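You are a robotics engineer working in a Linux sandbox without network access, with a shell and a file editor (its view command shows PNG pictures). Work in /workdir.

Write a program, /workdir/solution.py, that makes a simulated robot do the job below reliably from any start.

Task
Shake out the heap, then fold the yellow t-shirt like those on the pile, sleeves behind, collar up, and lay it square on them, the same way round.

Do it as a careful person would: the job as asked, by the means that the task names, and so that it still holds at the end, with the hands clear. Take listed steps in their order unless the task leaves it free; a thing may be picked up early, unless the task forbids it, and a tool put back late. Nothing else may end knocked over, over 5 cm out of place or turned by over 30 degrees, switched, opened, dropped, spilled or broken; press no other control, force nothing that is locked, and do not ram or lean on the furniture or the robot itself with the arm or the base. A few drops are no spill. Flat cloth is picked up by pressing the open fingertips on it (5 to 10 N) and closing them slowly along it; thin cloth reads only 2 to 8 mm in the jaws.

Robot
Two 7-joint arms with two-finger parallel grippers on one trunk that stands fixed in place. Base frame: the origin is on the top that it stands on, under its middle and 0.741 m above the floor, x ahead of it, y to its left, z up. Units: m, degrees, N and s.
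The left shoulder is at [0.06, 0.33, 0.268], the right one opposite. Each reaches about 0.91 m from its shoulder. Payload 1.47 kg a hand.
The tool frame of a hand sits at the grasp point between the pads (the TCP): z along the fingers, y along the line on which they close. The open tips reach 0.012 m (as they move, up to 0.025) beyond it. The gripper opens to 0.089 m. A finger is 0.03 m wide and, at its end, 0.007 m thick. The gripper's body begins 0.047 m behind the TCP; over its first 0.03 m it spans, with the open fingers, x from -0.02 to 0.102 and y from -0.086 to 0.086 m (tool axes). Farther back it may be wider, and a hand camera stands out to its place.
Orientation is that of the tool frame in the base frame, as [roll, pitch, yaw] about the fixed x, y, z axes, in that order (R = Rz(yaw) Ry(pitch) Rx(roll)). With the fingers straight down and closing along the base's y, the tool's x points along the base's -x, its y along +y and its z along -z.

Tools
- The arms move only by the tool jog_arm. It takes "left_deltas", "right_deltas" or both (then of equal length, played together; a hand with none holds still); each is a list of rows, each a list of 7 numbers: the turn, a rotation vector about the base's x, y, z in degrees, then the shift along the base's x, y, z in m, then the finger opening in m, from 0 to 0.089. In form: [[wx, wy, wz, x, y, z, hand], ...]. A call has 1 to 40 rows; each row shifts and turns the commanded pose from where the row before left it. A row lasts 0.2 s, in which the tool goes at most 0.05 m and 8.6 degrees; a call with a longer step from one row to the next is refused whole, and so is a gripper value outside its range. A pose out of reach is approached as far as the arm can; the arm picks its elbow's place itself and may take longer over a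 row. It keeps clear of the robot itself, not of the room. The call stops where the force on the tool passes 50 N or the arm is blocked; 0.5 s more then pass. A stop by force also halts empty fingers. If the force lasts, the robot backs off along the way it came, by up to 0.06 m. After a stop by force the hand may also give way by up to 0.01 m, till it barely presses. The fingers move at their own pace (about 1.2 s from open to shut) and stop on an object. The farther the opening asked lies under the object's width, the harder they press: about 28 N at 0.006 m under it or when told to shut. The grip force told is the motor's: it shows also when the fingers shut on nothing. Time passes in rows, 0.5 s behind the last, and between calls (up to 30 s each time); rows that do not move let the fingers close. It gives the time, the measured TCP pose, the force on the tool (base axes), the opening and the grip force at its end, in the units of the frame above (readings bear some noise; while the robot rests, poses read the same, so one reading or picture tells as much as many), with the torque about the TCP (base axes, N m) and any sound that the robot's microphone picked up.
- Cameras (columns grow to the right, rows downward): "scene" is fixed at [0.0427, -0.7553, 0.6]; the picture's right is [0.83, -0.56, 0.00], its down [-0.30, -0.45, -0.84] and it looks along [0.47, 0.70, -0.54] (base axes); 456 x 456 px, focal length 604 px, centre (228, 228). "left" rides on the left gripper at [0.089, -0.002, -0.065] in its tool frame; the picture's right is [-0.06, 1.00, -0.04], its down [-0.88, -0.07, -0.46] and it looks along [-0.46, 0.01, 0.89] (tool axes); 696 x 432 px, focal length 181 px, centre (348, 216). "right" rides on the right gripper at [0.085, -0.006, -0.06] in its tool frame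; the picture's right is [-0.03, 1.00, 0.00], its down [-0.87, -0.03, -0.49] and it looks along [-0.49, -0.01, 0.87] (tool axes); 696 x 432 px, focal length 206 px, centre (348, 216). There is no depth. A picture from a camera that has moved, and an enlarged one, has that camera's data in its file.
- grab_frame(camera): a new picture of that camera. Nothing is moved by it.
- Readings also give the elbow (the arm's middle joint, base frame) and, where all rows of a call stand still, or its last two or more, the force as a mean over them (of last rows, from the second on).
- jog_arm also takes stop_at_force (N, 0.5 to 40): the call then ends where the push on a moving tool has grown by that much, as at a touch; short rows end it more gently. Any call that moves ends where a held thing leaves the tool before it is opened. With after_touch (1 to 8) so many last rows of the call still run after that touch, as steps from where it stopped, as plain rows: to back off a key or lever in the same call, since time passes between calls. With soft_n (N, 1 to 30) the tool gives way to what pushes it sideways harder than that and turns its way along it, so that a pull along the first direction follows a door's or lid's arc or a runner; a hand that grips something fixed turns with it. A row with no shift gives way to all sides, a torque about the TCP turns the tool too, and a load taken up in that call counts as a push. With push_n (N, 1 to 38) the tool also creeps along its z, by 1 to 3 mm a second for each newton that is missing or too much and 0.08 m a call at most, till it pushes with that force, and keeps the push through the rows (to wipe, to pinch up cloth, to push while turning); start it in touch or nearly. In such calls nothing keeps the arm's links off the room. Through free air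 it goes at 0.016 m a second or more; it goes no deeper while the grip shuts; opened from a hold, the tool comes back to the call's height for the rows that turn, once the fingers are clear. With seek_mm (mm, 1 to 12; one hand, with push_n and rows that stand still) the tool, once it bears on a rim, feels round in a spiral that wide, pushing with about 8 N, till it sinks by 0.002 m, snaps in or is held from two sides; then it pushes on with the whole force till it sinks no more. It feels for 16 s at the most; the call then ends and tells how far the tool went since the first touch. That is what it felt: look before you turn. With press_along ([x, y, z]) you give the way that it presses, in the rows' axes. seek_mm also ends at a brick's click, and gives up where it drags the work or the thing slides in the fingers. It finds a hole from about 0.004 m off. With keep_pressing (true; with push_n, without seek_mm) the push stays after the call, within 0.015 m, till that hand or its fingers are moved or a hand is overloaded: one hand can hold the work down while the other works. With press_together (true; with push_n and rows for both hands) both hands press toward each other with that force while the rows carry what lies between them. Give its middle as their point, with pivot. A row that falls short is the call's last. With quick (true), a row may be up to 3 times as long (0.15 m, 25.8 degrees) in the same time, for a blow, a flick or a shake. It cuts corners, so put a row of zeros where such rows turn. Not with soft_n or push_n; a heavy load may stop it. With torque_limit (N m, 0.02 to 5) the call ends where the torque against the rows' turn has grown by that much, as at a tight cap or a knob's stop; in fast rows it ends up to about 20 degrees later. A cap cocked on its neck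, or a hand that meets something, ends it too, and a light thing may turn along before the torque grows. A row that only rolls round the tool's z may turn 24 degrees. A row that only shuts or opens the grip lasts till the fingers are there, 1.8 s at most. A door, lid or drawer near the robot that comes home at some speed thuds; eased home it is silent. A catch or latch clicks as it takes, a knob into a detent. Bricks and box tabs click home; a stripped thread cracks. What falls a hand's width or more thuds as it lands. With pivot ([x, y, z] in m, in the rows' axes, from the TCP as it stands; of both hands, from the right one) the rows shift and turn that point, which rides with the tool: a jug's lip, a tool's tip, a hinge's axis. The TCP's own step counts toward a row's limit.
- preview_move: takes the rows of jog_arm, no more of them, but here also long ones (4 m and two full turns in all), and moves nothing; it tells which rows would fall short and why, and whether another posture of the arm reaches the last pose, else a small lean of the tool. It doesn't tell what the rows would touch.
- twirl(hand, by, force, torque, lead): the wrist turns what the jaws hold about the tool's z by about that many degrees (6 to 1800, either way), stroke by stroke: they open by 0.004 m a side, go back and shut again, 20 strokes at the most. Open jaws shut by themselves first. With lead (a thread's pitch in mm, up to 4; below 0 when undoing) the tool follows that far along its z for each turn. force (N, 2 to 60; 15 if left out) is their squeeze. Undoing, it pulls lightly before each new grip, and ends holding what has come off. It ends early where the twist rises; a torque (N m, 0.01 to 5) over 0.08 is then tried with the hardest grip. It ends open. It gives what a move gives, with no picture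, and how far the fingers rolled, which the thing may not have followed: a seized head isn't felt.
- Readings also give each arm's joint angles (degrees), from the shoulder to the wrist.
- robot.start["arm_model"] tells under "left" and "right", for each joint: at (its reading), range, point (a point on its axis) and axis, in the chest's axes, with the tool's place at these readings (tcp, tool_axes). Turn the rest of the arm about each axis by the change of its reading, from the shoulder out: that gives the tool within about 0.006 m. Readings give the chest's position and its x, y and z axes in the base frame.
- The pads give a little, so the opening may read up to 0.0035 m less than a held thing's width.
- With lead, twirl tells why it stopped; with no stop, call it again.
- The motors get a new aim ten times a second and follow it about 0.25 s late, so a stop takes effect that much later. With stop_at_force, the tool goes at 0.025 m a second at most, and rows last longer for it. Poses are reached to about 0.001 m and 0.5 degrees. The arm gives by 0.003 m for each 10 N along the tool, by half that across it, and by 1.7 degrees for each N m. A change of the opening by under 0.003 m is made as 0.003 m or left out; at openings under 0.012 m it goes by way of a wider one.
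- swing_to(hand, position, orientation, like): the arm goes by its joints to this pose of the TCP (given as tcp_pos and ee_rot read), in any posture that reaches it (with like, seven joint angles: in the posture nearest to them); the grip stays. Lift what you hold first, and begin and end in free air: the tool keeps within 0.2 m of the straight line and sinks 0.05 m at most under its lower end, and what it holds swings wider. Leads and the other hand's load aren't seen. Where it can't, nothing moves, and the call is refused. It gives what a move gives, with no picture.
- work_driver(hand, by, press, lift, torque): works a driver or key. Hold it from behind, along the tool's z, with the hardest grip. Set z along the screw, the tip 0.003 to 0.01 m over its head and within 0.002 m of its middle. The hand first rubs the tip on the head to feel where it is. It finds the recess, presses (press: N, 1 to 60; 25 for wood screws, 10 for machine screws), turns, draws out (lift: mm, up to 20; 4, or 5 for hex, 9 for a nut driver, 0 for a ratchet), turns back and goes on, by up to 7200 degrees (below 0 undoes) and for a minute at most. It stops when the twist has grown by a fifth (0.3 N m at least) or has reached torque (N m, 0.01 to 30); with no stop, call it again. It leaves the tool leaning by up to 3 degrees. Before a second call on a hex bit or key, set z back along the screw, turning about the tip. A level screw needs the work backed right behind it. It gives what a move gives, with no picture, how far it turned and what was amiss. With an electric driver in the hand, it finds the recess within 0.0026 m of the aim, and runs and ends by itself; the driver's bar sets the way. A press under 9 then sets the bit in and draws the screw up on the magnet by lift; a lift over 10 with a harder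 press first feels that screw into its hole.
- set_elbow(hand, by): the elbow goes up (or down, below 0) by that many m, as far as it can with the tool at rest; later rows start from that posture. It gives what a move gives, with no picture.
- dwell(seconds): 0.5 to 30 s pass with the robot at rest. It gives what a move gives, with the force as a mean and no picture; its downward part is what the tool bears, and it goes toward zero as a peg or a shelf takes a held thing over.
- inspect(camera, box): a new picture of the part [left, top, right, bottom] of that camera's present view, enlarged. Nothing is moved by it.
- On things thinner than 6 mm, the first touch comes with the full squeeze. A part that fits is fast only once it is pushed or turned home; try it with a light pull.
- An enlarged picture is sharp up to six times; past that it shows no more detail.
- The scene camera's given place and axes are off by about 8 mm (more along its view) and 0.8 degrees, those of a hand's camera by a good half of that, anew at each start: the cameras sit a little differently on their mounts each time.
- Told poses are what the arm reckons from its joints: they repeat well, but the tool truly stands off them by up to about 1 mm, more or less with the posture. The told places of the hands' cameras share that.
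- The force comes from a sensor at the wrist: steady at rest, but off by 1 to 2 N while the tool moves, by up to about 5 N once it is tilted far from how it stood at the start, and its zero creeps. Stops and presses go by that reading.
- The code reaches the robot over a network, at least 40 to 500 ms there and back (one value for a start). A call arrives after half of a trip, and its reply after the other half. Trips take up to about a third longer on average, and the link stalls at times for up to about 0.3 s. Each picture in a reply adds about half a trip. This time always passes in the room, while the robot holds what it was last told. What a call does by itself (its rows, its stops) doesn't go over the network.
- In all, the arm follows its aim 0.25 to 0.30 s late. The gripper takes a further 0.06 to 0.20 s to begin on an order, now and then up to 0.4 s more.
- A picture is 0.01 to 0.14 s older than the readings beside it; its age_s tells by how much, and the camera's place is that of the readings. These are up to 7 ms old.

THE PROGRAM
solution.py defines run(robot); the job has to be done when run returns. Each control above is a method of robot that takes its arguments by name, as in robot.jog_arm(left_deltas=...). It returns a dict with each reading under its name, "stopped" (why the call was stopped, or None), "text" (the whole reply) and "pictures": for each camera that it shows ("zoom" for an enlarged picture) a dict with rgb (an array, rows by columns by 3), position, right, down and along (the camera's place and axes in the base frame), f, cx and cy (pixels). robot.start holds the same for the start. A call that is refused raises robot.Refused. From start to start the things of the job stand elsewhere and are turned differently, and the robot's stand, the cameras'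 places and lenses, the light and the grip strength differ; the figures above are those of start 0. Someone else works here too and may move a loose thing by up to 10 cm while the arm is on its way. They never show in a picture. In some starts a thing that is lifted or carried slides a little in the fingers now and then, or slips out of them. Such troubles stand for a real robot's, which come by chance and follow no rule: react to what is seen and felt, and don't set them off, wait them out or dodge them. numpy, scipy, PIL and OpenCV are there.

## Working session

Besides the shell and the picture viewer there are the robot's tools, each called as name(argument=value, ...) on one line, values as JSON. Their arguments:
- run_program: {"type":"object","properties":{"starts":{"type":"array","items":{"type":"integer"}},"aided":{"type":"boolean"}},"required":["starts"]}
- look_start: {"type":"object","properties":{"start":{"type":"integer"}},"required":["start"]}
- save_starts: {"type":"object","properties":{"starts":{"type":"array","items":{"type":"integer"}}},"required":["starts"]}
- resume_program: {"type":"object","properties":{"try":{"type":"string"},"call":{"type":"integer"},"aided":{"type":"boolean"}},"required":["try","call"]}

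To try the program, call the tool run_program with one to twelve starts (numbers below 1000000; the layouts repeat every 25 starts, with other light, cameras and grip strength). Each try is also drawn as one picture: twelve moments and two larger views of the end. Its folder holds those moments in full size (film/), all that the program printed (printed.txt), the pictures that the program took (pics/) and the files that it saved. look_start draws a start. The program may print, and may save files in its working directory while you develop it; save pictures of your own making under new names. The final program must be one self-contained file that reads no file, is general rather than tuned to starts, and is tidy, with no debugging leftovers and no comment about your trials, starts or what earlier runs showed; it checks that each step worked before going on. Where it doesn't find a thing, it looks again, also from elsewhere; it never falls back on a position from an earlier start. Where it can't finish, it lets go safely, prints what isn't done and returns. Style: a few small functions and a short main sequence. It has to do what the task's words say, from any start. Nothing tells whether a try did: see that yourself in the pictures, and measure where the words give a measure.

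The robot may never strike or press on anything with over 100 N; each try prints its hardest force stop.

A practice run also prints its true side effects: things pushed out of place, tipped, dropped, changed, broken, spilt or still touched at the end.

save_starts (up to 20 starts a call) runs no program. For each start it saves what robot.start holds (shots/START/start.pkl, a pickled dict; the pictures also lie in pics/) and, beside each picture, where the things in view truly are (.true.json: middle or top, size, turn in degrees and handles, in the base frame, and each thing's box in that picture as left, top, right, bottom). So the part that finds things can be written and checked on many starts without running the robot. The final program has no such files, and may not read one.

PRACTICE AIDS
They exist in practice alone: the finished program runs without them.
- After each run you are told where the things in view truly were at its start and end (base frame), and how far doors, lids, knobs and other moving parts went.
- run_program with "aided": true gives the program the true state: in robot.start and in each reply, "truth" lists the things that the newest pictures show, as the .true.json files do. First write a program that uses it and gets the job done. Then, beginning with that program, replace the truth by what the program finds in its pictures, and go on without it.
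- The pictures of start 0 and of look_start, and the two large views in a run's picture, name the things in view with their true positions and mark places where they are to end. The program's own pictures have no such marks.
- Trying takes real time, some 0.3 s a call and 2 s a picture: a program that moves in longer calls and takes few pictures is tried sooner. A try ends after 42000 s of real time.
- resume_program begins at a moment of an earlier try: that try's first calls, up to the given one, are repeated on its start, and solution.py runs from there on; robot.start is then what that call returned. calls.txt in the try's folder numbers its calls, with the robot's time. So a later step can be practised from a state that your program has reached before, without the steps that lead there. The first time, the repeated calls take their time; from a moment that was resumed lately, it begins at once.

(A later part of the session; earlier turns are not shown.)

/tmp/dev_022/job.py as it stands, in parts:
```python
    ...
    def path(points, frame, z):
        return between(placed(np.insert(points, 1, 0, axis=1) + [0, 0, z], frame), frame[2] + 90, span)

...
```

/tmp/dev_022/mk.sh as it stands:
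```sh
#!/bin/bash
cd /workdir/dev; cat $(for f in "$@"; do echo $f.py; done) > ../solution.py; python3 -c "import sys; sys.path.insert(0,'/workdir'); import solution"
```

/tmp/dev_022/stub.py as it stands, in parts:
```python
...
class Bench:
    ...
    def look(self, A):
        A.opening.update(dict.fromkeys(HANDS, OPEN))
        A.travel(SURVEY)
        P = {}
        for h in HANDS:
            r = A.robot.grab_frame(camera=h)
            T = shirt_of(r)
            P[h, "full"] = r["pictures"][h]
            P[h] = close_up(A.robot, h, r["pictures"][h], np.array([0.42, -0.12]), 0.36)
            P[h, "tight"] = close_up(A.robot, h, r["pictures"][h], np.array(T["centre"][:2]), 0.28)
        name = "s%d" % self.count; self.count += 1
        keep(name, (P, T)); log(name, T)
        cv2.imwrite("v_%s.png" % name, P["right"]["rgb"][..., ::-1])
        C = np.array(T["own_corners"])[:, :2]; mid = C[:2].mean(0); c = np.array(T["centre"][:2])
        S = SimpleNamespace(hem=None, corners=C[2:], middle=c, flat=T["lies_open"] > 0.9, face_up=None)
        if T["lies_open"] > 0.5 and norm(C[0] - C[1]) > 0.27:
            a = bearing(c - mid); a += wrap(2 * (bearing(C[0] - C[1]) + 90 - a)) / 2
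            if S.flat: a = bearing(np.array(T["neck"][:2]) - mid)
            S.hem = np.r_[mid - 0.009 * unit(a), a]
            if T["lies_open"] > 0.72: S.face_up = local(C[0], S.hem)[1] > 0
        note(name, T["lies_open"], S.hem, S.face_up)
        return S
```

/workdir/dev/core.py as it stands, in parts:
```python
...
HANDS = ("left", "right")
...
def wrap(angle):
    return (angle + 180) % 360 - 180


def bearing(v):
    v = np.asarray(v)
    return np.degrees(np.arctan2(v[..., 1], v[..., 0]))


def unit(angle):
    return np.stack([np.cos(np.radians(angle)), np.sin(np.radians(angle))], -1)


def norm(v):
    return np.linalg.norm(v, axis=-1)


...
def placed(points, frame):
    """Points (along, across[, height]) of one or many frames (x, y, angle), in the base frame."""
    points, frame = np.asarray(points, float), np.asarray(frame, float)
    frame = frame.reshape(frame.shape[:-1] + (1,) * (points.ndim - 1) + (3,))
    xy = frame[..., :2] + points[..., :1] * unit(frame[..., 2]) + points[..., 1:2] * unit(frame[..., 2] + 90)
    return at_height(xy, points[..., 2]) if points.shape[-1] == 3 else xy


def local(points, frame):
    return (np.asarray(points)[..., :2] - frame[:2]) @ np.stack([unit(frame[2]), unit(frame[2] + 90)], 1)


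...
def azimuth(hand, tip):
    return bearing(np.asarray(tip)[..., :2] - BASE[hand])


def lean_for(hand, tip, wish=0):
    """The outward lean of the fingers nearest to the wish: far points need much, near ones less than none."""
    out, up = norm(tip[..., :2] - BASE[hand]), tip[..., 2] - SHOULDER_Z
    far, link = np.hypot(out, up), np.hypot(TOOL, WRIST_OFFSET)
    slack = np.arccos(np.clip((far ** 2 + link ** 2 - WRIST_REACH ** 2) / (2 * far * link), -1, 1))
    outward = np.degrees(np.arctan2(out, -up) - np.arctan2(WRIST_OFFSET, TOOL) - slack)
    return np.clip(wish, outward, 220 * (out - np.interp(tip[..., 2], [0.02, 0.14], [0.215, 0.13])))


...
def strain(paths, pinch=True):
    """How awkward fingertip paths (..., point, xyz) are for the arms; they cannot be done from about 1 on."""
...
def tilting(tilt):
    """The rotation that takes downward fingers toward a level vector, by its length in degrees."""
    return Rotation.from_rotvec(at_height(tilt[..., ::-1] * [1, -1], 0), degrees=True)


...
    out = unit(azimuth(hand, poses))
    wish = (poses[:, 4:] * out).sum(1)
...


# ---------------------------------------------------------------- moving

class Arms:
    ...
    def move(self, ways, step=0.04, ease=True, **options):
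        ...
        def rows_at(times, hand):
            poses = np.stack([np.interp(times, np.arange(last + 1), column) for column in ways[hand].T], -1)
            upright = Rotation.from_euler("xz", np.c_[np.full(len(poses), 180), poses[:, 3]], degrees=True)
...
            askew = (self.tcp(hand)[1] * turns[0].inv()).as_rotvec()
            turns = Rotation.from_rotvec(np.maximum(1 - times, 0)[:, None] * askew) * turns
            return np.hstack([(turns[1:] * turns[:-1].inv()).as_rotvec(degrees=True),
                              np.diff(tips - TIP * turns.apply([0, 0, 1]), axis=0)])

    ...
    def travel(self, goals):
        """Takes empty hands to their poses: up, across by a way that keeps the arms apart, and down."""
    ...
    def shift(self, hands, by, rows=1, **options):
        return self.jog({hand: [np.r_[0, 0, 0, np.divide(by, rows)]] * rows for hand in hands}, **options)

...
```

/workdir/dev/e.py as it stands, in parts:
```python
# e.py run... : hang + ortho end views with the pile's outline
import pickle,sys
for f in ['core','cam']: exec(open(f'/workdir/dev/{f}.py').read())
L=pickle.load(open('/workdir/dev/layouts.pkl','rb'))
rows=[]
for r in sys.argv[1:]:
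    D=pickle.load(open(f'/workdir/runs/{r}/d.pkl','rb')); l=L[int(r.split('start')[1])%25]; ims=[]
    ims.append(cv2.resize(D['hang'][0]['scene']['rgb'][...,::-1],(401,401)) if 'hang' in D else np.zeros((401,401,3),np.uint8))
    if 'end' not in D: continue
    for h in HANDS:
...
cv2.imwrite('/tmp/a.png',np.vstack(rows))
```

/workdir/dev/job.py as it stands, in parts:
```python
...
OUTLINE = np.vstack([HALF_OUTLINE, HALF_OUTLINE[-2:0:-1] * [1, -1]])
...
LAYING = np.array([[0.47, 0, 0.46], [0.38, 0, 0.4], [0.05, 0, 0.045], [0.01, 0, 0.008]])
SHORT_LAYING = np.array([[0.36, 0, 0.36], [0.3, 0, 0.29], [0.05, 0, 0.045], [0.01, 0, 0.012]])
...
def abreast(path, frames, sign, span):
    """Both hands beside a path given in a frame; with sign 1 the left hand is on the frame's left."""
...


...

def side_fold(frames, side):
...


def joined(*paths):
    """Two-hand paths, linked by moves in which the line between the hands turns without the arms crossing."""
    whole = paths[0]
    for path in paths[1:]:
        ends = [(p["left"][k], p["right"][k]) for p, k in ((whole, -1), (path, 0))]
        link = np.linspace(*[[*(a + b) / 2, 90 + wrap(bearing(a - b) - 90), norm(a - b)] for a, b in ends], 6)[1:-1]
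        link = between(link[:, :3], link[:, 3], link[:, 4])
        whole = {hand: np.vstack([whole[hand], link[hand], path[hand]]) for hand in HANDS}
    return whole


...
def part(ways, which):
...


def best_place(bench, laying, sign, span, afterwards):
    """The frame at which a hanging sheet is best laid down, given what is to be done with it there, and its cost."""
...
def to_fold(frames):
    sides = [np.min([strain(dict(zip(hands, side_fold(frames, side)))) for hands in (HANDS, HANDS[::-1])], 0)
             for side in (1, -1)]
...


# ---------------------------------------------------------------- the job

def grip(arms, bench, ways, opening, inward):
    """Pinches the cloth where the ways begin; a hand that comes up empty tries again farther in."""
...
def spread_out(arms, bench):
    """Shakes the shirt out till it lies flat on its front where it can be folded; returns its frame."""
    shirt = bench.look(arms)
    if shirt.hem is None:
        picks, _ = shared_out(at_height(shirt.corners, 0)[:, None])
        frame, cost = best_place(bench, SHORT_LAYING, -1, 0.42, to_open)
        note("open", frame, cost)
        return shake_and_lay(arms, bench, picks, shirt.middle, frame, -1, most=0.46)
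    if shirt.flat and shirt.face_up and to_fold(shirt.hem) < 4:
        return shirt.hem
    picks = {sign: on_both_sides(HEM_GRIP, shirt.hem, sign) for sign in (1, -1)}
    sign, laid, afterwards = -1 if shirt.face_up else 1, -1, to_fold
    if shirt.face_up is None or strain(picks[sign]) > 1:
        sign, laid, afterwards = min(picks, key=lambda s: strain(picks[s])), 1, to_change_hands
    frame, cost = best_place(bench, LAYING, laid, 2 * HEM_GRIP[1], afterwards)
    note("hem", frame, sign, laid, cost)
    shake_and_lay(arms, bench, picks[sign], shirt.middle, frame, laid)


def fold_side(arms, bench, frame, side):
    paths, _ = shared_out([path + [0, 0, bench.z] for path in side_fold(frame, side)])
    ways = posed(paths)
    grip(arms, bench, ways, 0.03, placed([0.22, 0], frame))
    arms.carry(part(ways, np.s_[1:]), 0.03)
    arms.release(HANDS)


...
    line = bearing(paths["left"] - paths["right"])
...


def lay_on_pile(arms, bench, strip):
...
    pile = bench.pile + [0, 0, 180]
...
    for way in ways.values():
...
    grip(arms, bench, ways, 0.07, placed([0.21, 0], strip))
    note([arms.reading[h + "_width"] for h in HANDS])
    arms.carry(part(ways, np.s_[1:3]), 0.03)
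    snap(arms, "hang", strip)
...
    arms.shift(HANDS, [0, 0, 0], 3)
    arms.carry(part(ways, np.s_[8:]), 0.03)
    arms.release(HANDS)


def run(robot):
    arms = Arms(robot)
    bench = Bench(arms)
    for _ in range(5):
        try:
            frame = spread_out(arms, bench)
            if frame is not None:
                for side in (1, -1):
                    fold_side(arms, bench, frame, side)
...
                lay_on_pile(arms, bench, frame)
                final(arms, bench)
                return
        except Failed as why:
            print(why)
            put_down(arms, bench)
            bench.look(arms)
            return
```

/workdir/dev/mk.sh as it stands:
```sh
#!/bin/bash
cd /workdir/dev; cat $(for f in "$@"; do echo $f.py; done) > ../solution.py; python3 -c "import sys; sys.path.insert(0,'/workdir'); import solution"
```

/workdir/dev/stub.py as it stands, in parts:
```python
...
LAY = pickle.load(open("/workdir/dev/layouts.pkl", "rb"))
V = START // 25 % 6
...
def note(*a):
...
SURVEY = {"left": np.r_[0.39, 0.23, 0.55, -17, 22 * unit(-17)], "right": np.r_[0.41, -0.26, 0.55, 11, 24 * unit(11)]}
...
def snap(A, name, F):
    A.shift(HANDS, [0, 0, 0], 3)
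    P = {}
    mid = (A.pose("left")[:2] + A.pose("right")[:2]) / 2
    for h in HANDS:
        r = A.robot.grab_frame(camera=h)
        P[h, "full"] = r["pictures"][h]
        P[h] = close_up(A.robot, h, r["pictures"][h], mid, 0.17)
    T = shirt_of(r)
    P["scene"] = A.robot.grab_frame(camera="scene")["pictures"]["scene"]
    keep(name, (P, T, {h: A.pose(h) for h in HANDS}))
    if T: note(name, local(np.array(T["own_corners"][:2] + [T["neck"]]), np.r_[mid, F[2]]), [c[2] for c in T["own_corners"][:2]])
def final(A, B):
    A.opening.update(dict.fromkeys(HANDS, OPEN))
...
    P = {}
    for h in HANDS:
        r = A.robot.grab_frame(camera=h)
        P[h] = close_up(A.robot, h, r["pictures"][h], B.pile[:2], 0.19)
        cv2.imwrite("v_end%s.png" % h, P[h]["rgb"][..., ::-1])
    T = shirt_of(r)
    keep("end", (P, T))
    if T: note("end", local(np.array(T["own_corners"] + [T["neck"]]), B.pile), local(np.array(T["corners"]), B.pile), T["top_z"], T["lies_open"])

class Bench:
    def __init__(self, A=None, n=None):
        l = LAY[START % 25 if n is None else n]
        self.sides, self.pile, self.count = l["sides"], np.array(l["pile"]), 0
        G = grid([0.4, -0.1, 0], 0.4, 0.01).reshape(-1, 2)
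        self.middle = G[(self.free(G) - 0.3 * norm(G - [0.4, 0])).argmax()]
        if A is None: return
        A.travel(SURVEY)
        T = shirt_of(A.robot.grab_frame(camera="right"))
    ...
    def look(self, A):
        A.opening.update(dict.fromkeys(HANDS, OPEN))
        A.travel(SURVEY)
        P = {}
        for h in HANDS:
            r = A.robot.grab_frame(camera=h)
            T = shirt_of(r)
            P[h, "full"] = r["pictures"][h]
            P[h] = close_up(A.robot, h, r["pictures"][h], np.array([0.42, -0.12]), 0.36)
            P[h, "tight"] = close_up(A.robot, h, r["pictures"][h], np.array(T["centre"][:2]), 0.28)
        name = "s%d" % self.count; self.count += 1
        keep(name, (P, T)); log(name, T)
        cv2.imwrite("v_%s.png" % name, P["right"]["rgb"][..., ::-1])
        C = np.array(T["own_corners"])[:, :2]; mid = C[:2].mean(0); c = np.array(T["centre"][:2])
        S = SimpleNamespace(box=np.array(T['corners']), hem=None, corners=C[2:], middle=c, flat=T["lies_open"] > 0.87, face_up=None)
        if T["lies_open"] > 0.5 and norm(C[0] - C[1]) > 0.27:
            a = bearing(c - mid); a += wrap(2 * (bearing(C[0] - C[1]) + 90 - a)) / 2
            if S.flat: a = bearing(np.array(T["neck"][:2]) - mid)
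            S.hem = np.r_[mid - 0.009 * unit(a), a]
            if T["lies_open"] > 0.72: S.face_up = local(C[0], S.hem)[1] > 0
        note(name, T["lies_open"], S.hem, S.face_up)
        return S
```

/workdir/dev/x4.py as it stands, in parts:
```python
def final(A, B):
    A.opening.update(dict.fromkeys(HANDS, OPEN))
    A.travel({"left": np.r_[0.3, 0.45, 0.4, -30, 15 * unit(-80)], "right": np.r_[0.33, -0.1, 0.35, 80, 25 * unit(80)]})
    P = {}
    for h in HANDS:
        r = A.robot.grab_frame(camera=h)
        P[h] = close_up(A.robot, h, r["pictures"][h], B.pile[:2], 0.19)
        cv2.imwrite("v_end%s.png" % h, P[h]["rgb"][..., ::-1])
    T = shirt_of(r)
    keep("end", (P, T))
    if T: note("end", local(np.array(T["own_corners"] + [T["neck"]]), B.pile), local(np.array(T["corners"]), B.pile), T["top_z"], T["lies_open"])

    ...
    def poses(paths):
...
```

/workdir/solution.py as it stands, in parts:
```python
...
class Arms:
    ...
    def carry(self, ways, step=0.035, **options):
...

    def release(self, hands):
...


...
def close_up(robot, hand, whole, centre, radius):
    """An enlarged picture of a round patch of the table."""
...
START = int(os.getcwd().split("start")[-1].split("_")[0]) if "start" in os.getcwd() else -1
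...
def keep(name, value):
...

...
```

run_program(starts=[3,13,16,11,0,4], aided=true)

```text
start 3: the program ran to its end; ended at 8 s after 30 calls; force stops 0; side effects: none; picture: runs/026_start3/film.png
truly, at the start (base frame, m): yellow t-shirt middle [0.478, -0.181, 0.03], its own corners (two of the hem, then the upper outer ends) [[0.407, -0.146, 0.0], [0.474, -0.174, 0.0], [0.472, -0.291, -0.001], [0.468, -0.087, -0.001]], the middle of its top edge [0.54, -0.242, 0.004], 21% lying open
truly, at the end (base frame, m): yellow t-shirt middle [0.478, -0.181, 0.03], its own corners (two of the hem, then the upper outer ends) [[0.407, -0.146, 0.0], [0.474, -0.174, 0.0], [0.472, -0.291, -0.001], [0.468, -0.087, -0.001]], the middle of its top edge [0.54, -0.242, 0.004], 21% lying open; folded t-shirt middle [0.224, 0.201, 0.03], turned 112.0 degrees; folded t-shirt middle [0.227, 0.208, 0.008], turned 109.0 degrees
[[6.7, -50.8, 6.5, 135.4, 5.1, 95.7, -56.9], [44.9, -4.2, 3.1, 103.7, 14.3, 74.1, 113.0]] [-0.104  0.181]
l -10 3:113 | 3:112 | ok | ok
l 0 ok | ok | ok | ok
l 10 ok | ok | ok | ok
l 20 ok | ok | ok | ok
r 10 ok | ok | ok | 1:6
r 22 ok | ok | ok | ok
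r 35 ok | ok | ok | ok

start 13: the program ran to its end; ended at 10 s after 30 calls; force stops 0; side effects: none; picture: runs/026_start13/film.png
truly, at the start (base frame, m): yellow t-shirt middle [0.421, -0.149, 0.027], its own corners (two of the hem, then the upper outer ends) [[0.354, -0.107, -0.003], [0.418, -0.142, -0.003], [0.404, -0.258, -0.004], [0.421, -0.055, -0.004]], the middle of its top edge [0.476, -0.216, 0.0], 21% lying open; folded t-shirt middle [0.256, 0.253, 0.026], turned 136.0 degrees; folded t-shirt middle [0.252, 0.255, 0.005], turned 133.0 degrees
truly, at the end (base frame, m): yellow t-shirt middle [0.421, -0.149, 0.027], its own corners (two of the hem, then the upper outer ends) [[0.354, -0.107, -0.003], [0.418, -0.142, -0.003], [0.404, -0.258, -0.004], [0.421, -0.055, -0.004]], the middle of its top edge [0.476, -0.216, 0.0], 21% lying open; folded t-shirt middle [0.256, 0.253, 0.026], turned 136.0 degrees; folded t-shirt middle [0.252, 0.255, 0.005], turned 133.0 degrees
[[-7.6, -50.8, 5.2, 135.2, 3.7, 97.2, -48.1], [41.7, 34.8, 13.5, 50.3, 7.3, 94.3, 97.2]] [-0.081  0.194]
l -10 3:103 | 3:80 | ok | ok
l 0 ok | ok | ok | ok
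l 10 ok | ok | ok | ok
l 20 ok | ok | ok | ok
r 10 ok | 4:8 | 3:10 | 1:12
r 22 ok | 5:24 | 4:86 | 3:71
r 35 ok | 5:12 | 4:65 | 3:39

start 16: the program ran to its end; ended at 10 s after 30 calls; force stops 0; side effects: none; picture: runs/026_start16/film.png
truly, at the start (base frame, m): yellow t-shirt middle [0.344, -0.306, 0.03], its own corners (two of the hem, then the upper outer ends) [[0.276, -0.265, 0.0], [0.341, -0.299, 0.0], [0.329, -0.415, -0.001], [0.342, -0.212, -0.001]], the middle of its top edge [0.401, -0.372, 0.004], 21% lying open; folded t-shirt middle [0.167, 0.18, 0.03], turned 142.0 degrees; folded t-shirt middle [0.162, 0.182, 0.008], turned 140.0 degrees
truly, at the end (base frame, m): yellow t-shirt middle [0.344, -0.306, 0.03], its own corners (two of the hem, then the upper outer ends) [[0.276, -0.265, 0.0], [0.341, -0.299, 0.0], [0.329, -0.415, -0.001], [0.342, -0.212, -0.001]], the middle of its top edge [0.401, -0.372, 0.004], 21% lying open; folded t-shirt middle [0.167, 0.18, 0.03], turned 142.0 degrees; folded t-shirt middle [0.162, 0.182, 0.008], turned 140.0 degrees
[[3.1, -52.7, 16.9, 133.0, 7.0, 114.8, -24.2], [44.8, 10.3, 8.0, 85.3, 13.7, 84.3, 89.1]] [0.052 0.177]
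l -10 3:8 | 3:54 | 3:114 | 2:53
l 0 4:73 | 3:26 | 3:64 | 2:9
l 10 ok | ok | ok | ok
l 20 ok | ok | ok | ok
r 10 4:56 | 3:66 | 2:21 | 1:37
r 22 ok | ok | ok | 4:42
r 35 ok | ok | ok | 4:26

start 11: the program ran to its end; ended at 9 s after 30 calls; force stops 0; side effects: none; picture: runs/026_start11/film.png
truly, at the start (base frame, m): yellow t-shirt middle [0.522, -0.235, 0.023], its own corners (two of the hem, then the upper outer ends) [[0.468, -0.176, -0.007], [0.52, -0.227, -0.007], [0.477, -0.336, -0.008], [0.546, -0.144, -0.008]], the middle of its top edge [0.557, -0.314, -0.004], 21% lying open; folded t-shirt middle [0.224, 0.203, 0.022], turned 138.0 degrees; folded t-shirt middle [0.218, 0.21, 0.001], turned 135.0 degrees
truly, at the end (base frame, m): yellow t-shirt middle [0.522, -0.235, 0.023], its own corners (two of the hem, then the upper outer ends) [[0.468, -0.176, -0.007], [0.52, -0.227, -0.007], [0.477, -0.336, -0.008], [0.546, -0.144, -0.008]], the middle of its top edge [0.557, -0.314, -0.004], 21% lying open; folded t-shirt middle [0.224, 0.203, 0.022], turned 138.0 degrees; folded t-shirt middle [0.218, 0.21, 0.001], turned 135.0 degrees
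[[9.0, -49.9, 4.8, 134.0, 2.9, 103.3, -29.8], [38.6, 19.6, 12.7, 73.1, 10.8, 87.4, 91.9]] [-0.015  0.207]
l -10 3:37 | 3:64 | 3:84 | ok
l 0 ok | ok | ok | ok
l 10 ok | ok | ok | ok
l 20 ok | ok | ok | ok
r 10 ok | 3:52 | 2:18 | 1:31
r 22 ok | ok | 4:12 | 4:94
r 35 ok | ok | 5:32 | 4:75

start 0: the program ran to its end; ended at 10 s after 30 calls; force stops 0; side effects: none; picture: runs/026_start0/film.png
truly, at the start (base frame, m): yellow t-shirt middle [0.414, -0.262, 0.031], its own corners (two of the hem, then the upper outer ends) [[0.353, -0.211, 0.0], [0.411, -0.255, 0.0], [0.382, -0.368, 0.0], [0.426, -0.169, 0.0]], the middle of its top edge [0.459, -0.336, 0.004], 20% lying open; folded t-shirt middle [0.213, 0.15, 0.03], turned 113.0 degrees; folded t-shirt middle [0.212, 0.159, 0.009], turned 110.0 degrees
truly, at the end (base frame, m): yellow t-shirt middle [0.414, -0.262, 0.031], its own corners (two of the hem, then the upper outer ends) [[0.353, -0.211, 0.0], [0.411, -0.255, 0.0], [0.382, -0.368, 0.0], [0.426, -0.169, 0.0]], the middle of its top edge [0.459, -0.336, 0.004], 20% lying open; folded t-shirt middle [0.213, 0.15, 0.03], turned 113.0 degrees; folded t-shirt middle [0.212, 0.159, 0.009], turned 110.0 degrees
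[[22.7, -49.2, 5.1, 135.1, 4.0, 94.0, -40.7], [46.4, -12.3, -1.6, 112.1, 14.5, 74.7, 108.8]] [-0.071  0.225]
l -10 ok | ok | ok | ok
l 0 ok | ok | ok | ok
l 10 ok | ok | ok | ok
l 20 ok | ok | ok | ok
r 10 ok | ok | ok | 1:6
r 22 ok | ok | ok | ok
r 35 ok | ok | ok | ok

start 4: the program ran to its end; ended at 12 s after 30 calls; force stops 0; side effects: none; picture: runs/026_start4/film.png
truly, at the start (base frame, m): yellow t-shirt middle [0.39, -0.269, 0.023], its own corners (two of the hem, then the upper outer ends) [[0.331, -0.216, -0.007], [0.388, -0.262, -0.007], [0.354, -0.373, -0.008], [0.407, -0.176, -0.008]], the middle of its top edge [0.432, -0.345, -0.004], 21% lying open; folded t-shirt middle [0.215, 0.068, 0.022], turned 102.0 degrees; folded t-shirt middle [0.219, 0.075, 0.001], turned 100.0 degrees
truly, at the end (base frame, m): yellow t-shirt middle [0.39, -0.269, 0.023], its own corners (two of the hem, then the upper outer ends) [[0.331, -0.216, -0.007], [0.388, -0.262, -0.007], [0.354, -0.373, -0.008], [0.407, -0.176, -0.008]], the middle of its top edge [0.432, -0.345, -0.004], 21% lying open; folded t-shirt middle [0.215, 0.068, 0.022], turned 102.0 degrees; folded t-shirt middle [0.219, 0.075, 0.001], turned 100.0 degrees
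[[22.8, -37.3, 15.4, 127.4, 9.2, 88.9, -43.1], [34.4, -30.6, 1.1, 127.4, 14.9, 77.6, 111.0]] [-0.097  0.289]
l -10 ok | ok | ok | ok
l 0 ok | ok | ok | ok
l 10 ok | ok | ok | ok
l 20 ok | ok | ok | ok
r 10 ok | ok | ok | ok
r 22 ok | ok | ok | ok
r 35 ok | ok | ok | ok
```

```bash
cd /workdir && head -c 2500 runs/026_start3/log.txt
```

```text
jog 7 {'quick': True} 2s t=2.9 ('l', [0.265, 0.26, 0.33, -68.199, -0.483, 0.13], [0.0, 0.0, -0.1], 0.0049, [6, -50, 6, 135, 5, 95, -56]) ('r', [0.342, 0.073, 0.33, -67.987, -5.75, 13.963], [0.3, 0.1, -0.1], 0.004, [-21, -10, 64, 103, 23, 77, 105])
left -10 0 left hand would fall short: row 3, 4, 5 (row 3: the arm would meet the robot's body; short by 0.113 m and 0.0 degrees; another posture of the arm reaches the last pose)
left -10 20 left hand would fall short: row 3, 4, 5 (row 3: the arm would meet the robot's body; short by 0.112 m and 0.0 degrees; another posture of the arm reaches the last pose)
left -10 35 every row is in reach
left -10 50 every row is in reach
left 0 0 every row is in reach
left 0 20 every row is in reach
left 0 35 every row is in reach
left 0 50 every row is in reach
left 10 0 every row is in reach
left 10 20 every row is in reach
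left 10 35 every row is in reach
left 10 50 every row is in reach
left 20 0 every row is in reach
left 20 20 every row is in reach
left 20 35 every row is in reach
left 20 50 every row is in reach
right 10 0 every row is in reach
right 10 20 every row is in reach
right 10 35 every row is in reach
right 10 50 right hand would fall short: row 1, 5 (row 1: the arm would meet the other arm; short by 0.006 m and 1.0 degrees; no clear posture reaches the last pose from here; it does with the tool turned by [9.0, -7.0, -10.0] degrees about the base axes)
right 22 0 every row is in reach
right 22 20 every row is in reach
right 22 35 every row is in reach
right 22 50 every row is in reach
right 35 0 every row is in reach
right 35 20 every row is in reach
right 35 35 every row is in reach
right 35 50 every row is in reach
```

```bash
cd /workdir && python3 - <<'E'
def sub(path, a, b, n=1):
    s=open(path).read(); assert s.count(a)>=1, (path,a); open(path,'w').write(s.replace(a,b) if n==0 else s.replace(a,b,n))
c='dev/core.py'
sub(c,"def lean_for(hand, tip, wish=0, sideways=0):","def lean_for(hand, tip, wish=0):")
sub(c,"220 * out - np.sqrt(np.maximum(48 ** 2 - sideways ** 2, 0)))","220 * (out - np.interp(tip[..., 2], [0.02, 0.14], [0.215, 0.13])))")
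s=open(c).read()
a=s.index("def tool_rotations"); b=s.index("# ---------------------------------------------------------------- moving")
s=s[:a]+'''def tilt_for(hand, poses):
    """The tilts that the poses wish for, changed as far as the arm needs."""
    out = unit(azimuth(hand, poses))
    wish = (poses[:, 4:] * out).sum(1)
    return poses[:, 4:] + out * (lean_for(hand, poses, wish) - wish)[:, None]


'''+s[b:]
s=s.replace('''            tips, turns = poses[:, :3], tool_rotations(hand, poses)
''','''            upright = Rotation.from_euler("xz", np.c_[np.full(len(poses), 180), poses[:, 3]], degrees=True)
            tips, turns = poses[:, :3], tilting(tilt_for(hand, poses)) * upright
''')
open(c,'w').write(s)
j='dev/job.py'
s=open(j).read()
a=s.index("HEM_GRIP, SLEEVE"); b=s.index("LAYING = ")
s=s[:a]+'''HEM_GRIP = np.array([0.014, 0.149])
CREASE = np.array([[0.022, FOLDS[0], 0.155], [0.402, FOLDS[1], 0.185]])
MIDDLE_SPAN = 0.134
LIFTING = np.array([[0.21, 0, 0.006], [0.21, 0, 0.15], [0.21, 0, 0.29]])
STACKING = np.array([[-0.135, 0, 0.235], [-0.105, 0, 0.19], [0.06, 0, 0.045], [0.088, 0, 0.025]])
'''+s[b:]
a=s.index("def side_fold"); b=s.index("def joined")
s=s[:a]+'''def side_fold(frames, side):
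    """The paths on which the ends of a crease are raised till the side hangs free, and laid down on top of it."""
    swing = np.array([[0, 0, 0], [0, -0.3, 0.47], [0, -0.95, 1], [0, -0.42, 0.5], [0, -0.09, 0.16], [0, 0.01, 0.06]])
    return [placed(([along, across, 0] + up * swing) * [1, side, 1], frames) for along, across, up in CREASE]


'''+s[b:]
a=s.index("    if UNDER:\n        return sum(sides)"); b=s.index("# ---------------------------------------------------------------- the job")
s=s[:a]+"    return sum(sides) + 2 * strain(abreast(LIFTING, frames, -1, MIDDLE_SPAN))\n\n\n"+s[b:]
s=s.replace("shirt.face_up == UNDER","shirt.face_up").replace("-1 if UNDER else 1, to_fold","-1, to_fold")
a=s.index("    if UNDER:\n        arms.carry"); b=s.index("def run")
s=s[:a]+'''    arms.carry(part(ways, np.s_[1:]), 0.03)
    arms.release(HANDS)


def side_by_side(paths):
    """Poses for hands that are close together: turned alike, and leaning apart."""
    line = bearing(paths["left"] - paths["right"])
    left = np.c_[paths["left"], line + 180, -10 * unit(line)]
    return {"left": left, "right": np.c_[paths["right"], line + 180, tilt_for("left", left) + 20 * unit(line)]}


def lay_on_pile(arms, bench, strip):
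    """Lifts the strip by its middle, so that it hangs doubled, and lays it on the pile, collar first."""
    pile = bench.pile + [0, 0, 180]
    ways = side_by_side(joined(abreast(LIFTING + [0, 0, bench.z], strip, -1, MIDDLE_SPAN),
                               abreast(STACKING + [0, 0, bench.pile_z], pile, 1, MIDDLE_SPAN)))
    for way in ways.values():
        way[-2:, 4:] -= PITCH * unit(pile[2])
    grip(arms, bench, ways, 0.07, placed([0.21, 0], strip))
    note([arms.reading[h + "_width"] for h in HANDS])
    arms.carry(part(ways, np.s_[1:3]), 0.03)
    snap(arms, "hang", strip)
    arms.carry(part(ways, np.s_[3:8]), 0.03)
    arms.shift(HANDS, [0, 0, 0], 3)
    arms.carry(part(ways, np.s_[8:]), 0.03)
    arms.release(HANDS)


'''+s[b:]
s=s.replace('''                    bench.look(arms)
                if not UNDER:
                    fold_in_half(arms, bench, frame)
                    bench.look(arms)
''','''                    q = local(bench.look(arms).box, frame)
                note("strip", q)
                frame = np.r_[placed([0, q[:, 1].mean()], frame), frame[2]]
''')
open(j,'w').write(s)
t='dev/stub.py'
sub(t,"PITCH = 30\nUNDER = int(os.environ.get('UNDER', START < 250))","V = START // 25 % 6\nPITCH = 25 * (V >= 3)\nFOLDS = [(0.08, 0.076), (0.086, 0.066), (0.076, 0.066)][V % 3]")
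sub(t,"S = SimpleNamespace(hem=None,","S = SimpleNamespace(box=np.array(T['corners']), hem=None,")
s=open(t).read(); x=open('dev/x4.py').read()
a=s.index("def final"); b=s.index("class Bench")
f=x[x.index("def final"):x.index("def run")].replace('''A.travel({"left": np.r_[0.3, 0.45, 0.4, -30, 15 * unit(-80)], "right": np.r_[0.33, -0.1, 0.35, 80, 25 * unit(80)]})''','''A.travel({"left": SURVEY["left"], "right": np.r_[B.pile[:2] + [0.12, -0.33], 0.22, 95, 35 * unit(105)]})''')
s=s[:a]+f+s[b:]
s=s.replace('''        keep("info", (self.z, A.robot.start["truth"]))''','''        P = {}
        for h in HANDS:
            r = A.robot.grab_frame(camera=h)
            P[h] = close_up(A.robot, h, r["pictures"][h], self.pile[:2], 0.17)
        keep("info", (self.z, r["truth"], P))''')
open(t,'w').write(s)
E
dev/mk.sh core hold cam table dbg stub job; cd /tmp && python3 -c "
import sys; sys.path.insert(0,'/workdir')
from solution import *
B=Bench(None,16); F,c=best_place(B,LAYING,-1,.298,to_fold); print(F,c)
w=side_by_side(joined(abreast(LIFTING,F,-1,MIDDLE_SPAN),abreast(STACKING+[0,0,.03],B.pile+[0,0,180],1,MIDDLE_SPAN)))
for h in HANDS: print(wrap(w[h][:,3]-azimuth(h,w[h])).round(), norm(tilt_for(h,w[h])).round())
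for n in sorted(LAY):
    B=Bench(None,n); F,c=best_place(B,LAYING,-1,.298,to_fold)
    w=side_by_side(joined(abreast(LIFTING,F,-1,MIDDLE_SPAN),abreast(STACKING+[0,0,.03],B.pile+[0,0,180],1,MIDDLE_SPAN)))
    r=(w['right'][:,3]-azimuth('right',w['right']))%360-360; print(n,int(r[0]),int(r.min()),end='; ')
"
```

```text
[  0.58953773  -0.18392751 142.5       ] 0.9665376605704905
[-88. -88. -88. -67. -42. -14.  21.  60.  55.  -4. -18.] [10. 10. 10. 10. 10. 10. 10. 10. 10. 15. 17.]
[-162. -162. -162. -151. -141. -132. -124. -116. -114. -107. -106.] [10. 10. 10. 10. 10. 10. 10. 10. 10. 35. 36.]
0 -150 -150; 1 -78 -144; 2 -117 -125; 3 -157 -157; 4 -147 -161; 5 -147 -147; 6 -102 -178; 7 -131 -131; 8 -140 -140; 9 -111 -119; 10 -141 -141; 11 -139 -139; 12 -138 -138; 13 -80 -115; 15 -115 -138; 16 -161 -161; 17 -137 -137; 18 -141 -141; 19 -138 -138; 20 -108 -152; 21 -134 -134; 22 -113 -174; 23 -140 -140; 24 -147 -147; 
```

```bash
cd /workdir && python3 - <<'E'
j='dev/job.py'
s=open(j).read()
s=s.replace('''    left = np.c_[paths["left"], line + 180, -10 * unit(line)]
    return {"left": left, "right": np.c_[paths["right"], line + 180, tilt_for''','''    heading = min(line, line + 180, key=lambda h: max(np.abs(wrap(h - azimuth(*way))).max() for way in paths.items()))
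    left = np.c_[paths["left"], heading, -10 * unit(line)]
    return {"left": left, "right": np.c_[paths["right"], heading, tilt_for''')
open(j,'w').write(s)
E
dev/mk.sh core hold cam table dbg stub job; cd /tmp && python3 -c "
import sys; sys.path.insert(0,'/workdir')
from solution import *
for n in sorted(LAY):
    B=Bench(None,n); F,c=best_place(B,LAYING,-1,.298,to_fold)
    w=side_by_side(joined(abreast(LIFTING,F,-1,MIDDLE_SPAN),abreast(STACKING+[0,0,.03],B.pile+[0,0,180],1,MIDDLE_SPAN)))
    print(n,int(wrap(w['left'][0,3]-F[2])),max(int(np.abs(wrap(w[h][:,3]-azimuth(h,w[h]))).max()) for h in HANDS),end='; ')
"
```

```text
0 90 150; 1 90 144; 2 90 125; 3 90 157; 4 90 161; 5 90 147; 6 -90 140; 7 90 131; 8 90 140; 9 90 119; 10 90 141; 11 90 139; 12 90 138; 13 90 115; 15 90 138; 16 90 161; 17 90 137; 18 90 141; 19 90 138; 20 -90 137; 21 90 134; 22 -89 129; 23 90 140; 24 90 147; 
```

run_program(starts=[300,328,366,394,402,431], aided=true)

```text
start 300: the program ran to its end; ended at 200 s after 133 calls; force stops 0; side effects: none; picture: runs/027_start300/film.png
truly, at the start (base frame, m): yellow t-shirt middle [0.414, -0.262, 0.031], its own corners (two of the hem, then the upper outer ends) [[0.353, -0.211, 0.0], [0.411, -0.255, 0.0], [0.382, -0.368, 0.0], [0.426, -0.169, 0.0]], the middle of its top edge [0.459, -0.336, 0.004], 20% lying open; folded t-shirt middle [0.213, 0.15, 0.03], turned 113.0 degrees; folded t-shirt middle [0.212, 0.159, 0.009], turned 110.0 degrees
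truly, at the end (base frame, m): yellow t-shirt middle [0.227, 0.151, 0.054], its own corners (two of the hem, then the upper outer ends) [[0.18, 0.086, 0.068], [0.106, 0.197, 0.064], [0.201, 0.11, 0.064], [0.194, 0.149, 0.045]], the middle of its top edge [0.133, 0.111, 0.045], 27% lying open; folded t-shirt middle [0.214, 0.152, 0.03], turned 113.0 degrees; folded t-shirt middle [0.212, 0.16, 0.009], turned 110.0 degrees
s0 0.2 None None
open [0.481, -0.236, 135.0] 0.024
s1 0.64 [0.294, -0.029, -40.421] None
hem [0.301, 0.063, -67.5] 1 1 0.185
s2 0.91 [0.304, 0.066, -69.803] True
hem [0.575, -0.274, 142.5] -1 -1 0.828
s3 0.9 [0.579, -0.278, 140.511] True
s4 0.71 None None
s5 0.5 None None
strip [[0.407, 0.072], [-0.007, 0.082], [0.001, -0.09], [0.414, -0.082]]
[0.0065, 0.0073]
hang [[-0.021, 0.04], [-0.005, -0.063], [0.027, 0.007]] [0.094, 0.09]
end [[0.055, 0.046], [0.08, -0.085], [0.027, 0.032], [0.018, -0.007], [0.089, 0.005]] [[0.075, 0.099], [-0.107, 0.084], [-0.108, -0.078], [0.086, -0.094]] 0.077 0.27

start 328: the program ran to its end; ended at 205 s after 126 calls; force stops 0; side effects: none; picture: runs/027_start328/film.png
truly, at the start (base frame, m): yellow t-shirt middle [0.478, -0.181, 0.03], its own corners (two of the hem, then the upper outer ends) [[0.407, -0.146, 0.0], [0.474, -0.174, 0.0], [0.472, -0.291, -0.001], [0.468, -0.087, -0.001]], the middle of its top edge [0.54, -0.242, 0.004], 21% lying open
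truly, at the end (base frame, m): yellow t-shirt middle [0.241, 0.203, 0.056], its own corners (two of the hem, then the upper outer ends) [[0.177, 0.103, 0.045], [0.117, 0.256, 0.053], [0.207, 0.198, 0.062], [0.255, 0.167, 0.072]], the middle of its top edge [0.136, 0.175, 0.042], 28% lying open; folded t-shirt middle [0.225, 0.201, 0.03], turned 112.0 degrees; folded t-shirt middle [0.227, 0.208, 0.008], turned 109.0 degrees
s0 0.21 None None
open [0.545, -0.199, 142.5] 0.0
s1 0.62 [0.332, -0.009, -35.298] None
hem [0.316, 0.108, -67.5] 1 1 0.138
s2 0.93 [0.317, 0.115, -69.194] True
hem [0.605, -0.214, 142.5] -1 -1 0.769
s3 0.93 [0.613, -0.221, 143.255] True
s4 0.69 None None
s5 0.48 None None
strip [[0.423, 0.059], [0.0, 0.093], [-0.001, -0.087], [0.42, -0.076]]
[0.0071, 0.0071]
hang [[-0.013, 0.064], [-0.003, -0.053], [0.052, -0.011]] [0.092, 0.099]
end [[0.08, 0.073], [0.079, -0.091], [0.017, -0.004], [-0.016, 0.043], [0.091, -0.009]] [[0.074, 0.111], [-0.113, 0.079], [-0.11, -0.082], [0.078, -0.101]] 0.084 0.28

start 366: the program ran to its end; ended at 205 s after 127 calls; force stops 0; side effects: none; picture: runs/027_start366/film.png
truly, at the start (base frame, m): yellow t-shirt middle [0.344, -0.306, 0.03], its own corners (two of the hem, then the upper outer ends) [[0.276, -0.265, 0.0], [0.341, -0.299, 0.0], [0.329, -0.415, -0.001], [0.342, -0.212, -0.001]], the middle of its top edge [0.401, -0.372, 0.004], 21% lying open
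truly, at the end (base frame, m): yellow t-shirt middle [0.19, 0.179, 0.059], its own corners (two of the hem, then the upper outer ends) [[0.216, 0.064, 0.057], [0.131, 0.152, 0.054], [0.163, 0.126, 0.069], [0.196, 0.141, 0.068]], the middle of its top edge [0.118, 0.094, 0.042], 27% lying open; folded t-shirt middle [0.167, 0.18, 0.03], turned 142.0 degrees; folded t-shirt middle [0.162, 0.182, 0.008], turned 140.0 degrees
s0 0.21 None None
open [0.5, -0.184, 142.5] 0.0
s1 0.64 [0.285, -0.002, -33.226] None
hem [0.275, 0.081, -60.0] 1 1 0.205
s2 0.92 [0.269, 0.091, -61.515] True
hem [0.59, -0.184, 142.5] -1 -1 0.967
s3 0.92 [0.597, -0.192, 141.404] True
s4 0.67 None None
s5 0.47 None None
strip [[0.434, 0.063], [0.012, 0.096], [0.008, -0.079], [0.428, -0.074]]
[0.0047, 0.0076]
hang [[-0.019, 0.067], [-0.028, -0.008], [0.029, 0.007]] [0.097, 0.12]
end [[0.061, 0.11], [0.044, -0.011], [0.045, 0.03], [0.013, 0.047], [0.098, 0.014]] [[0.096, -0.087], [0.087, 0.108], [-0.104, 0.083], [-0.102, -0.073]] 0.088 0.27

start 394: the program ran to its end; ended at 210 s after 128 calls; force stops 0; side effects: none; picture: runs/027_start394/film.png
truly, at the start (base frame, m): yellow t-shirt middle [0.529, -0.239, 0.028], its own corners (two of the hem, then the upper outer ends) [[0.495, -0.167, -0.003], [0.53, -0.231, -0.003], [0.455, -0.321, -0.003], [0.58, -0.16, -0.003]], the middle of its top edge [0.539, -0.325, 0.001], 21% lying open; folded t-shirt middle [0.305, 0.181, 0.027], turned 126.0 degrees; folded t-shirt middle [0.297, 0.194, 0.006], turned 123.0 degrees
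truly, at the end (base frame, m): yellow t-shirt middle [0.315, 0.191, 0.054], its own corners (two of the hem, then the upper outer ends) [[0.269, 0.097, 0.048], [0.242, 0.229, 0.06], [0.276, 0.156, 0.067], [0.294, 0.19, 0.054]], the middle of its top edge [0.228, 0.123, 0.039], 28% lying open; folded t-shirt middle [0.305, 0.181, 0.027], turned 126.0 degrees; folded t-shirt middle [0.297, 0.194, 0.006], turned 123.0 degrees
s0 0.21 None None
open [0.576, -0.205, 150.0] 0.0
s1 0.65 [0.348, -0.059, -22.879] None
hem [0.313, 0.043, -75.0] 1 1 0.221
s2 0.93 [0.311, 0.053, -75.249] True
hem [0.606, -0.265, 150.0] -1 -1 0.811
s3 0.93 [0.613, -0.272, 149.001] True
s4 0.69 None None
s5 0.5 None None
strip [[0.421, 0.084], [0.006, 0.084], [0.01, -0.087], [0.423, -0.085]]
[0.0076, 0.0073]
hang [[-0.001, 0.047], [-0.006, -0.051], [0.027, 0.006]] [0.103, 0.113]
STOP t=202.2 None ['right hand out of reach, approached as far as the arm can: row 6 (row 6: the arm is stretched; short by 0.031 m and 0.0 degrees)']
end [[0.078, 0.047], [0.023, -0.076], [0.038, 0.003], [0.004, -0.014], [0.096, 0.002]] [[0.098, 0.087], [-0.107, 0.09], [-0.113, -0.086], [0.097, -0.086]] 0.079 0.28

start 402: the program ran to its end; ended at 215 s after 126 calls; force stops 0; side effects: none; picture: runs/027_start402/film.png
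truly, at the start (base frame, m): yellow t-shirt middle [0.257, -0.275, 0.031], its own corners (two of the hem, then the upper outer ends) [[0.229, -0.201, 0.001], [0.258, -0.268, 0.001], [0.178, -0.352, 0.0], [0.314, -0.2, 0.0]], the middle of its top edge [0.261, -0.362, 0.005], 21% lying open; folded t-shirt middle [0.385, 0.188, 0.031], turned 115.0 degrees; folded t-shirt middle [0.384, 0.2, 0.009], turned 113.0 degrees
truly, at the end (base frame, m): yellow t-shirt middle [0.4, 0.188, 0.059], its own corners (two of the hem, then the upper outer ends) [[0.36, 0.111, 0.047], [0.305, 0.231, 0.049], [0.352, 0.167, 0.055], [0.376, 0.149, 0.065]], the middle of its top edge [0.293, 0.143, 0.043], 28% lying open; folded t-shirt middle [0.385, 0.188, 0.031], turned 115.0 degrees; folded t-shirt middle [0.384, 0.2, 0.009], turned 113.0 degrees
s0 0.21 None None
open [0.545, -0.215, -180.0] 0.031
s1 0.67 [0.264, -0.205, 3.752] None
hem [0.369, 0.063, -97.5] 1 1 0.219
s2 0.92 [0.371, 0.072, -98.923] True
hem [0.573, -0.184, 172.5] -1 -1 1.378
s3 0.94 [0.584, -0.186, 171.706] True
s4 0.68 None None
s5 0.48 None None
strip [[0.438, 0.061], [0.019, 0.092], [0.015, -0.087], [0.428, -0.077]]
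[0.0065, 0.0077]
hang [[-0.024, 0.051], [-0.018, -0.052], [0.036, -0.001]] [0.122, 0.108]
STOP t=205.1 None ['right hand out of reach, approached as far as the arm can: row 6 (row 6: the arm is stretched; short by 0.018 m and 0.0 degrees)']
end [[0.055, 0.059], [0.054, -0.073], [0.039, 0.005], [0.025, 0.032], [0.102, 0.002]] [[0.095, -0.084], [0.104, 0.083], [-0.106, 0.092], [-0.101, -0.073]] 0.086 0.28

start 431: the program ran to its end; ended at 214 s after 132 calls; force stops 0; side effects: none; picture: runs/027_start431/film.png
truly, at the start (base frame, m): yellow t-shirt middle [0.31, -0.425, 0.024], its own corners (two of the hem, then the upper outer ends) [[0.307, -0.346, -0.007], [0.314, -0.418, -0.007], [0.21, -0.472, -0.007], [0.388, -0.371, -0.007]], the middle of its top edge [0.286, -0.508, -0.003], 21% lying open; folded t-shirt middle [0.44, 0.112, 0.023], turned 64.0 degrees; folded t-shirt middle [0.447, 0.114, 0.002], turned 61.0 degrees
truly, at the end (base frame, m): yellow t-shirt middle [0.44, 0.09, 0.05], its own corners (two of the hem, then the upper outer ends) [[0.33, 0.059, 0.035], [0.415, 0.145, 0.035], [0.408, 0.175, 0.041], [0.419, 0.148, 0.049]], the middle of its top edge [0.33, 0.127, 0.035], 28% lying open; folded t-shirt middle [0.44, 0.112, 0.023], turned 64.0 degrees; folded t-shirt middle [0.447, 0.114, 0.002], turned 61.0 degrees
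s0 0.21 None None
open [0.59, -0.245, -180.0] 0.0
s1 0.65 [0.311, -0.218, 2.231] None
hem [0.382, 0.013, -105.0] 1 1 0.46
s2 0.92 [0.384, 0.023, -106.002] True
hem [0.635, -0.185, -180.0] -1 -1 0.964
s3 0.94 [0.65, -0.188, 180.0] True
s4 0.67 None None
s5 0.44 None None
strip [[0.426, -0.071], [0.437, 0.068], [0.013, 0.077], [0.01, -0.083]]
[0.0043, 0.0079]
hang [[-0.02, 0.071], [-0.033, -0.01], [0.019, 0.023]] [0.091, 0.117]
end [[0.076, 0.096], [0.037, -0.019], [0.056, -0.043], [0.035, -0.023], [0.105, 0.035]] [[0.095, 0.11], [-0.111, 0.075], [-0.11, -0.073], [0.111, -0.052]] 0.077 0.28
```

```bash
cd /workdir; python3 dev/e.py 027_start{300,328,366,394,402,431}; python3 -c "
import cv2
a=cv2.imread('/tmp/a.png'); cv2.imwrite('/tmp/a.png',cv2.resize(a,None,fx=0.8,fy=0.8,interpolation=cv2.INTER_AREA))"
```

```text
(no output)
```

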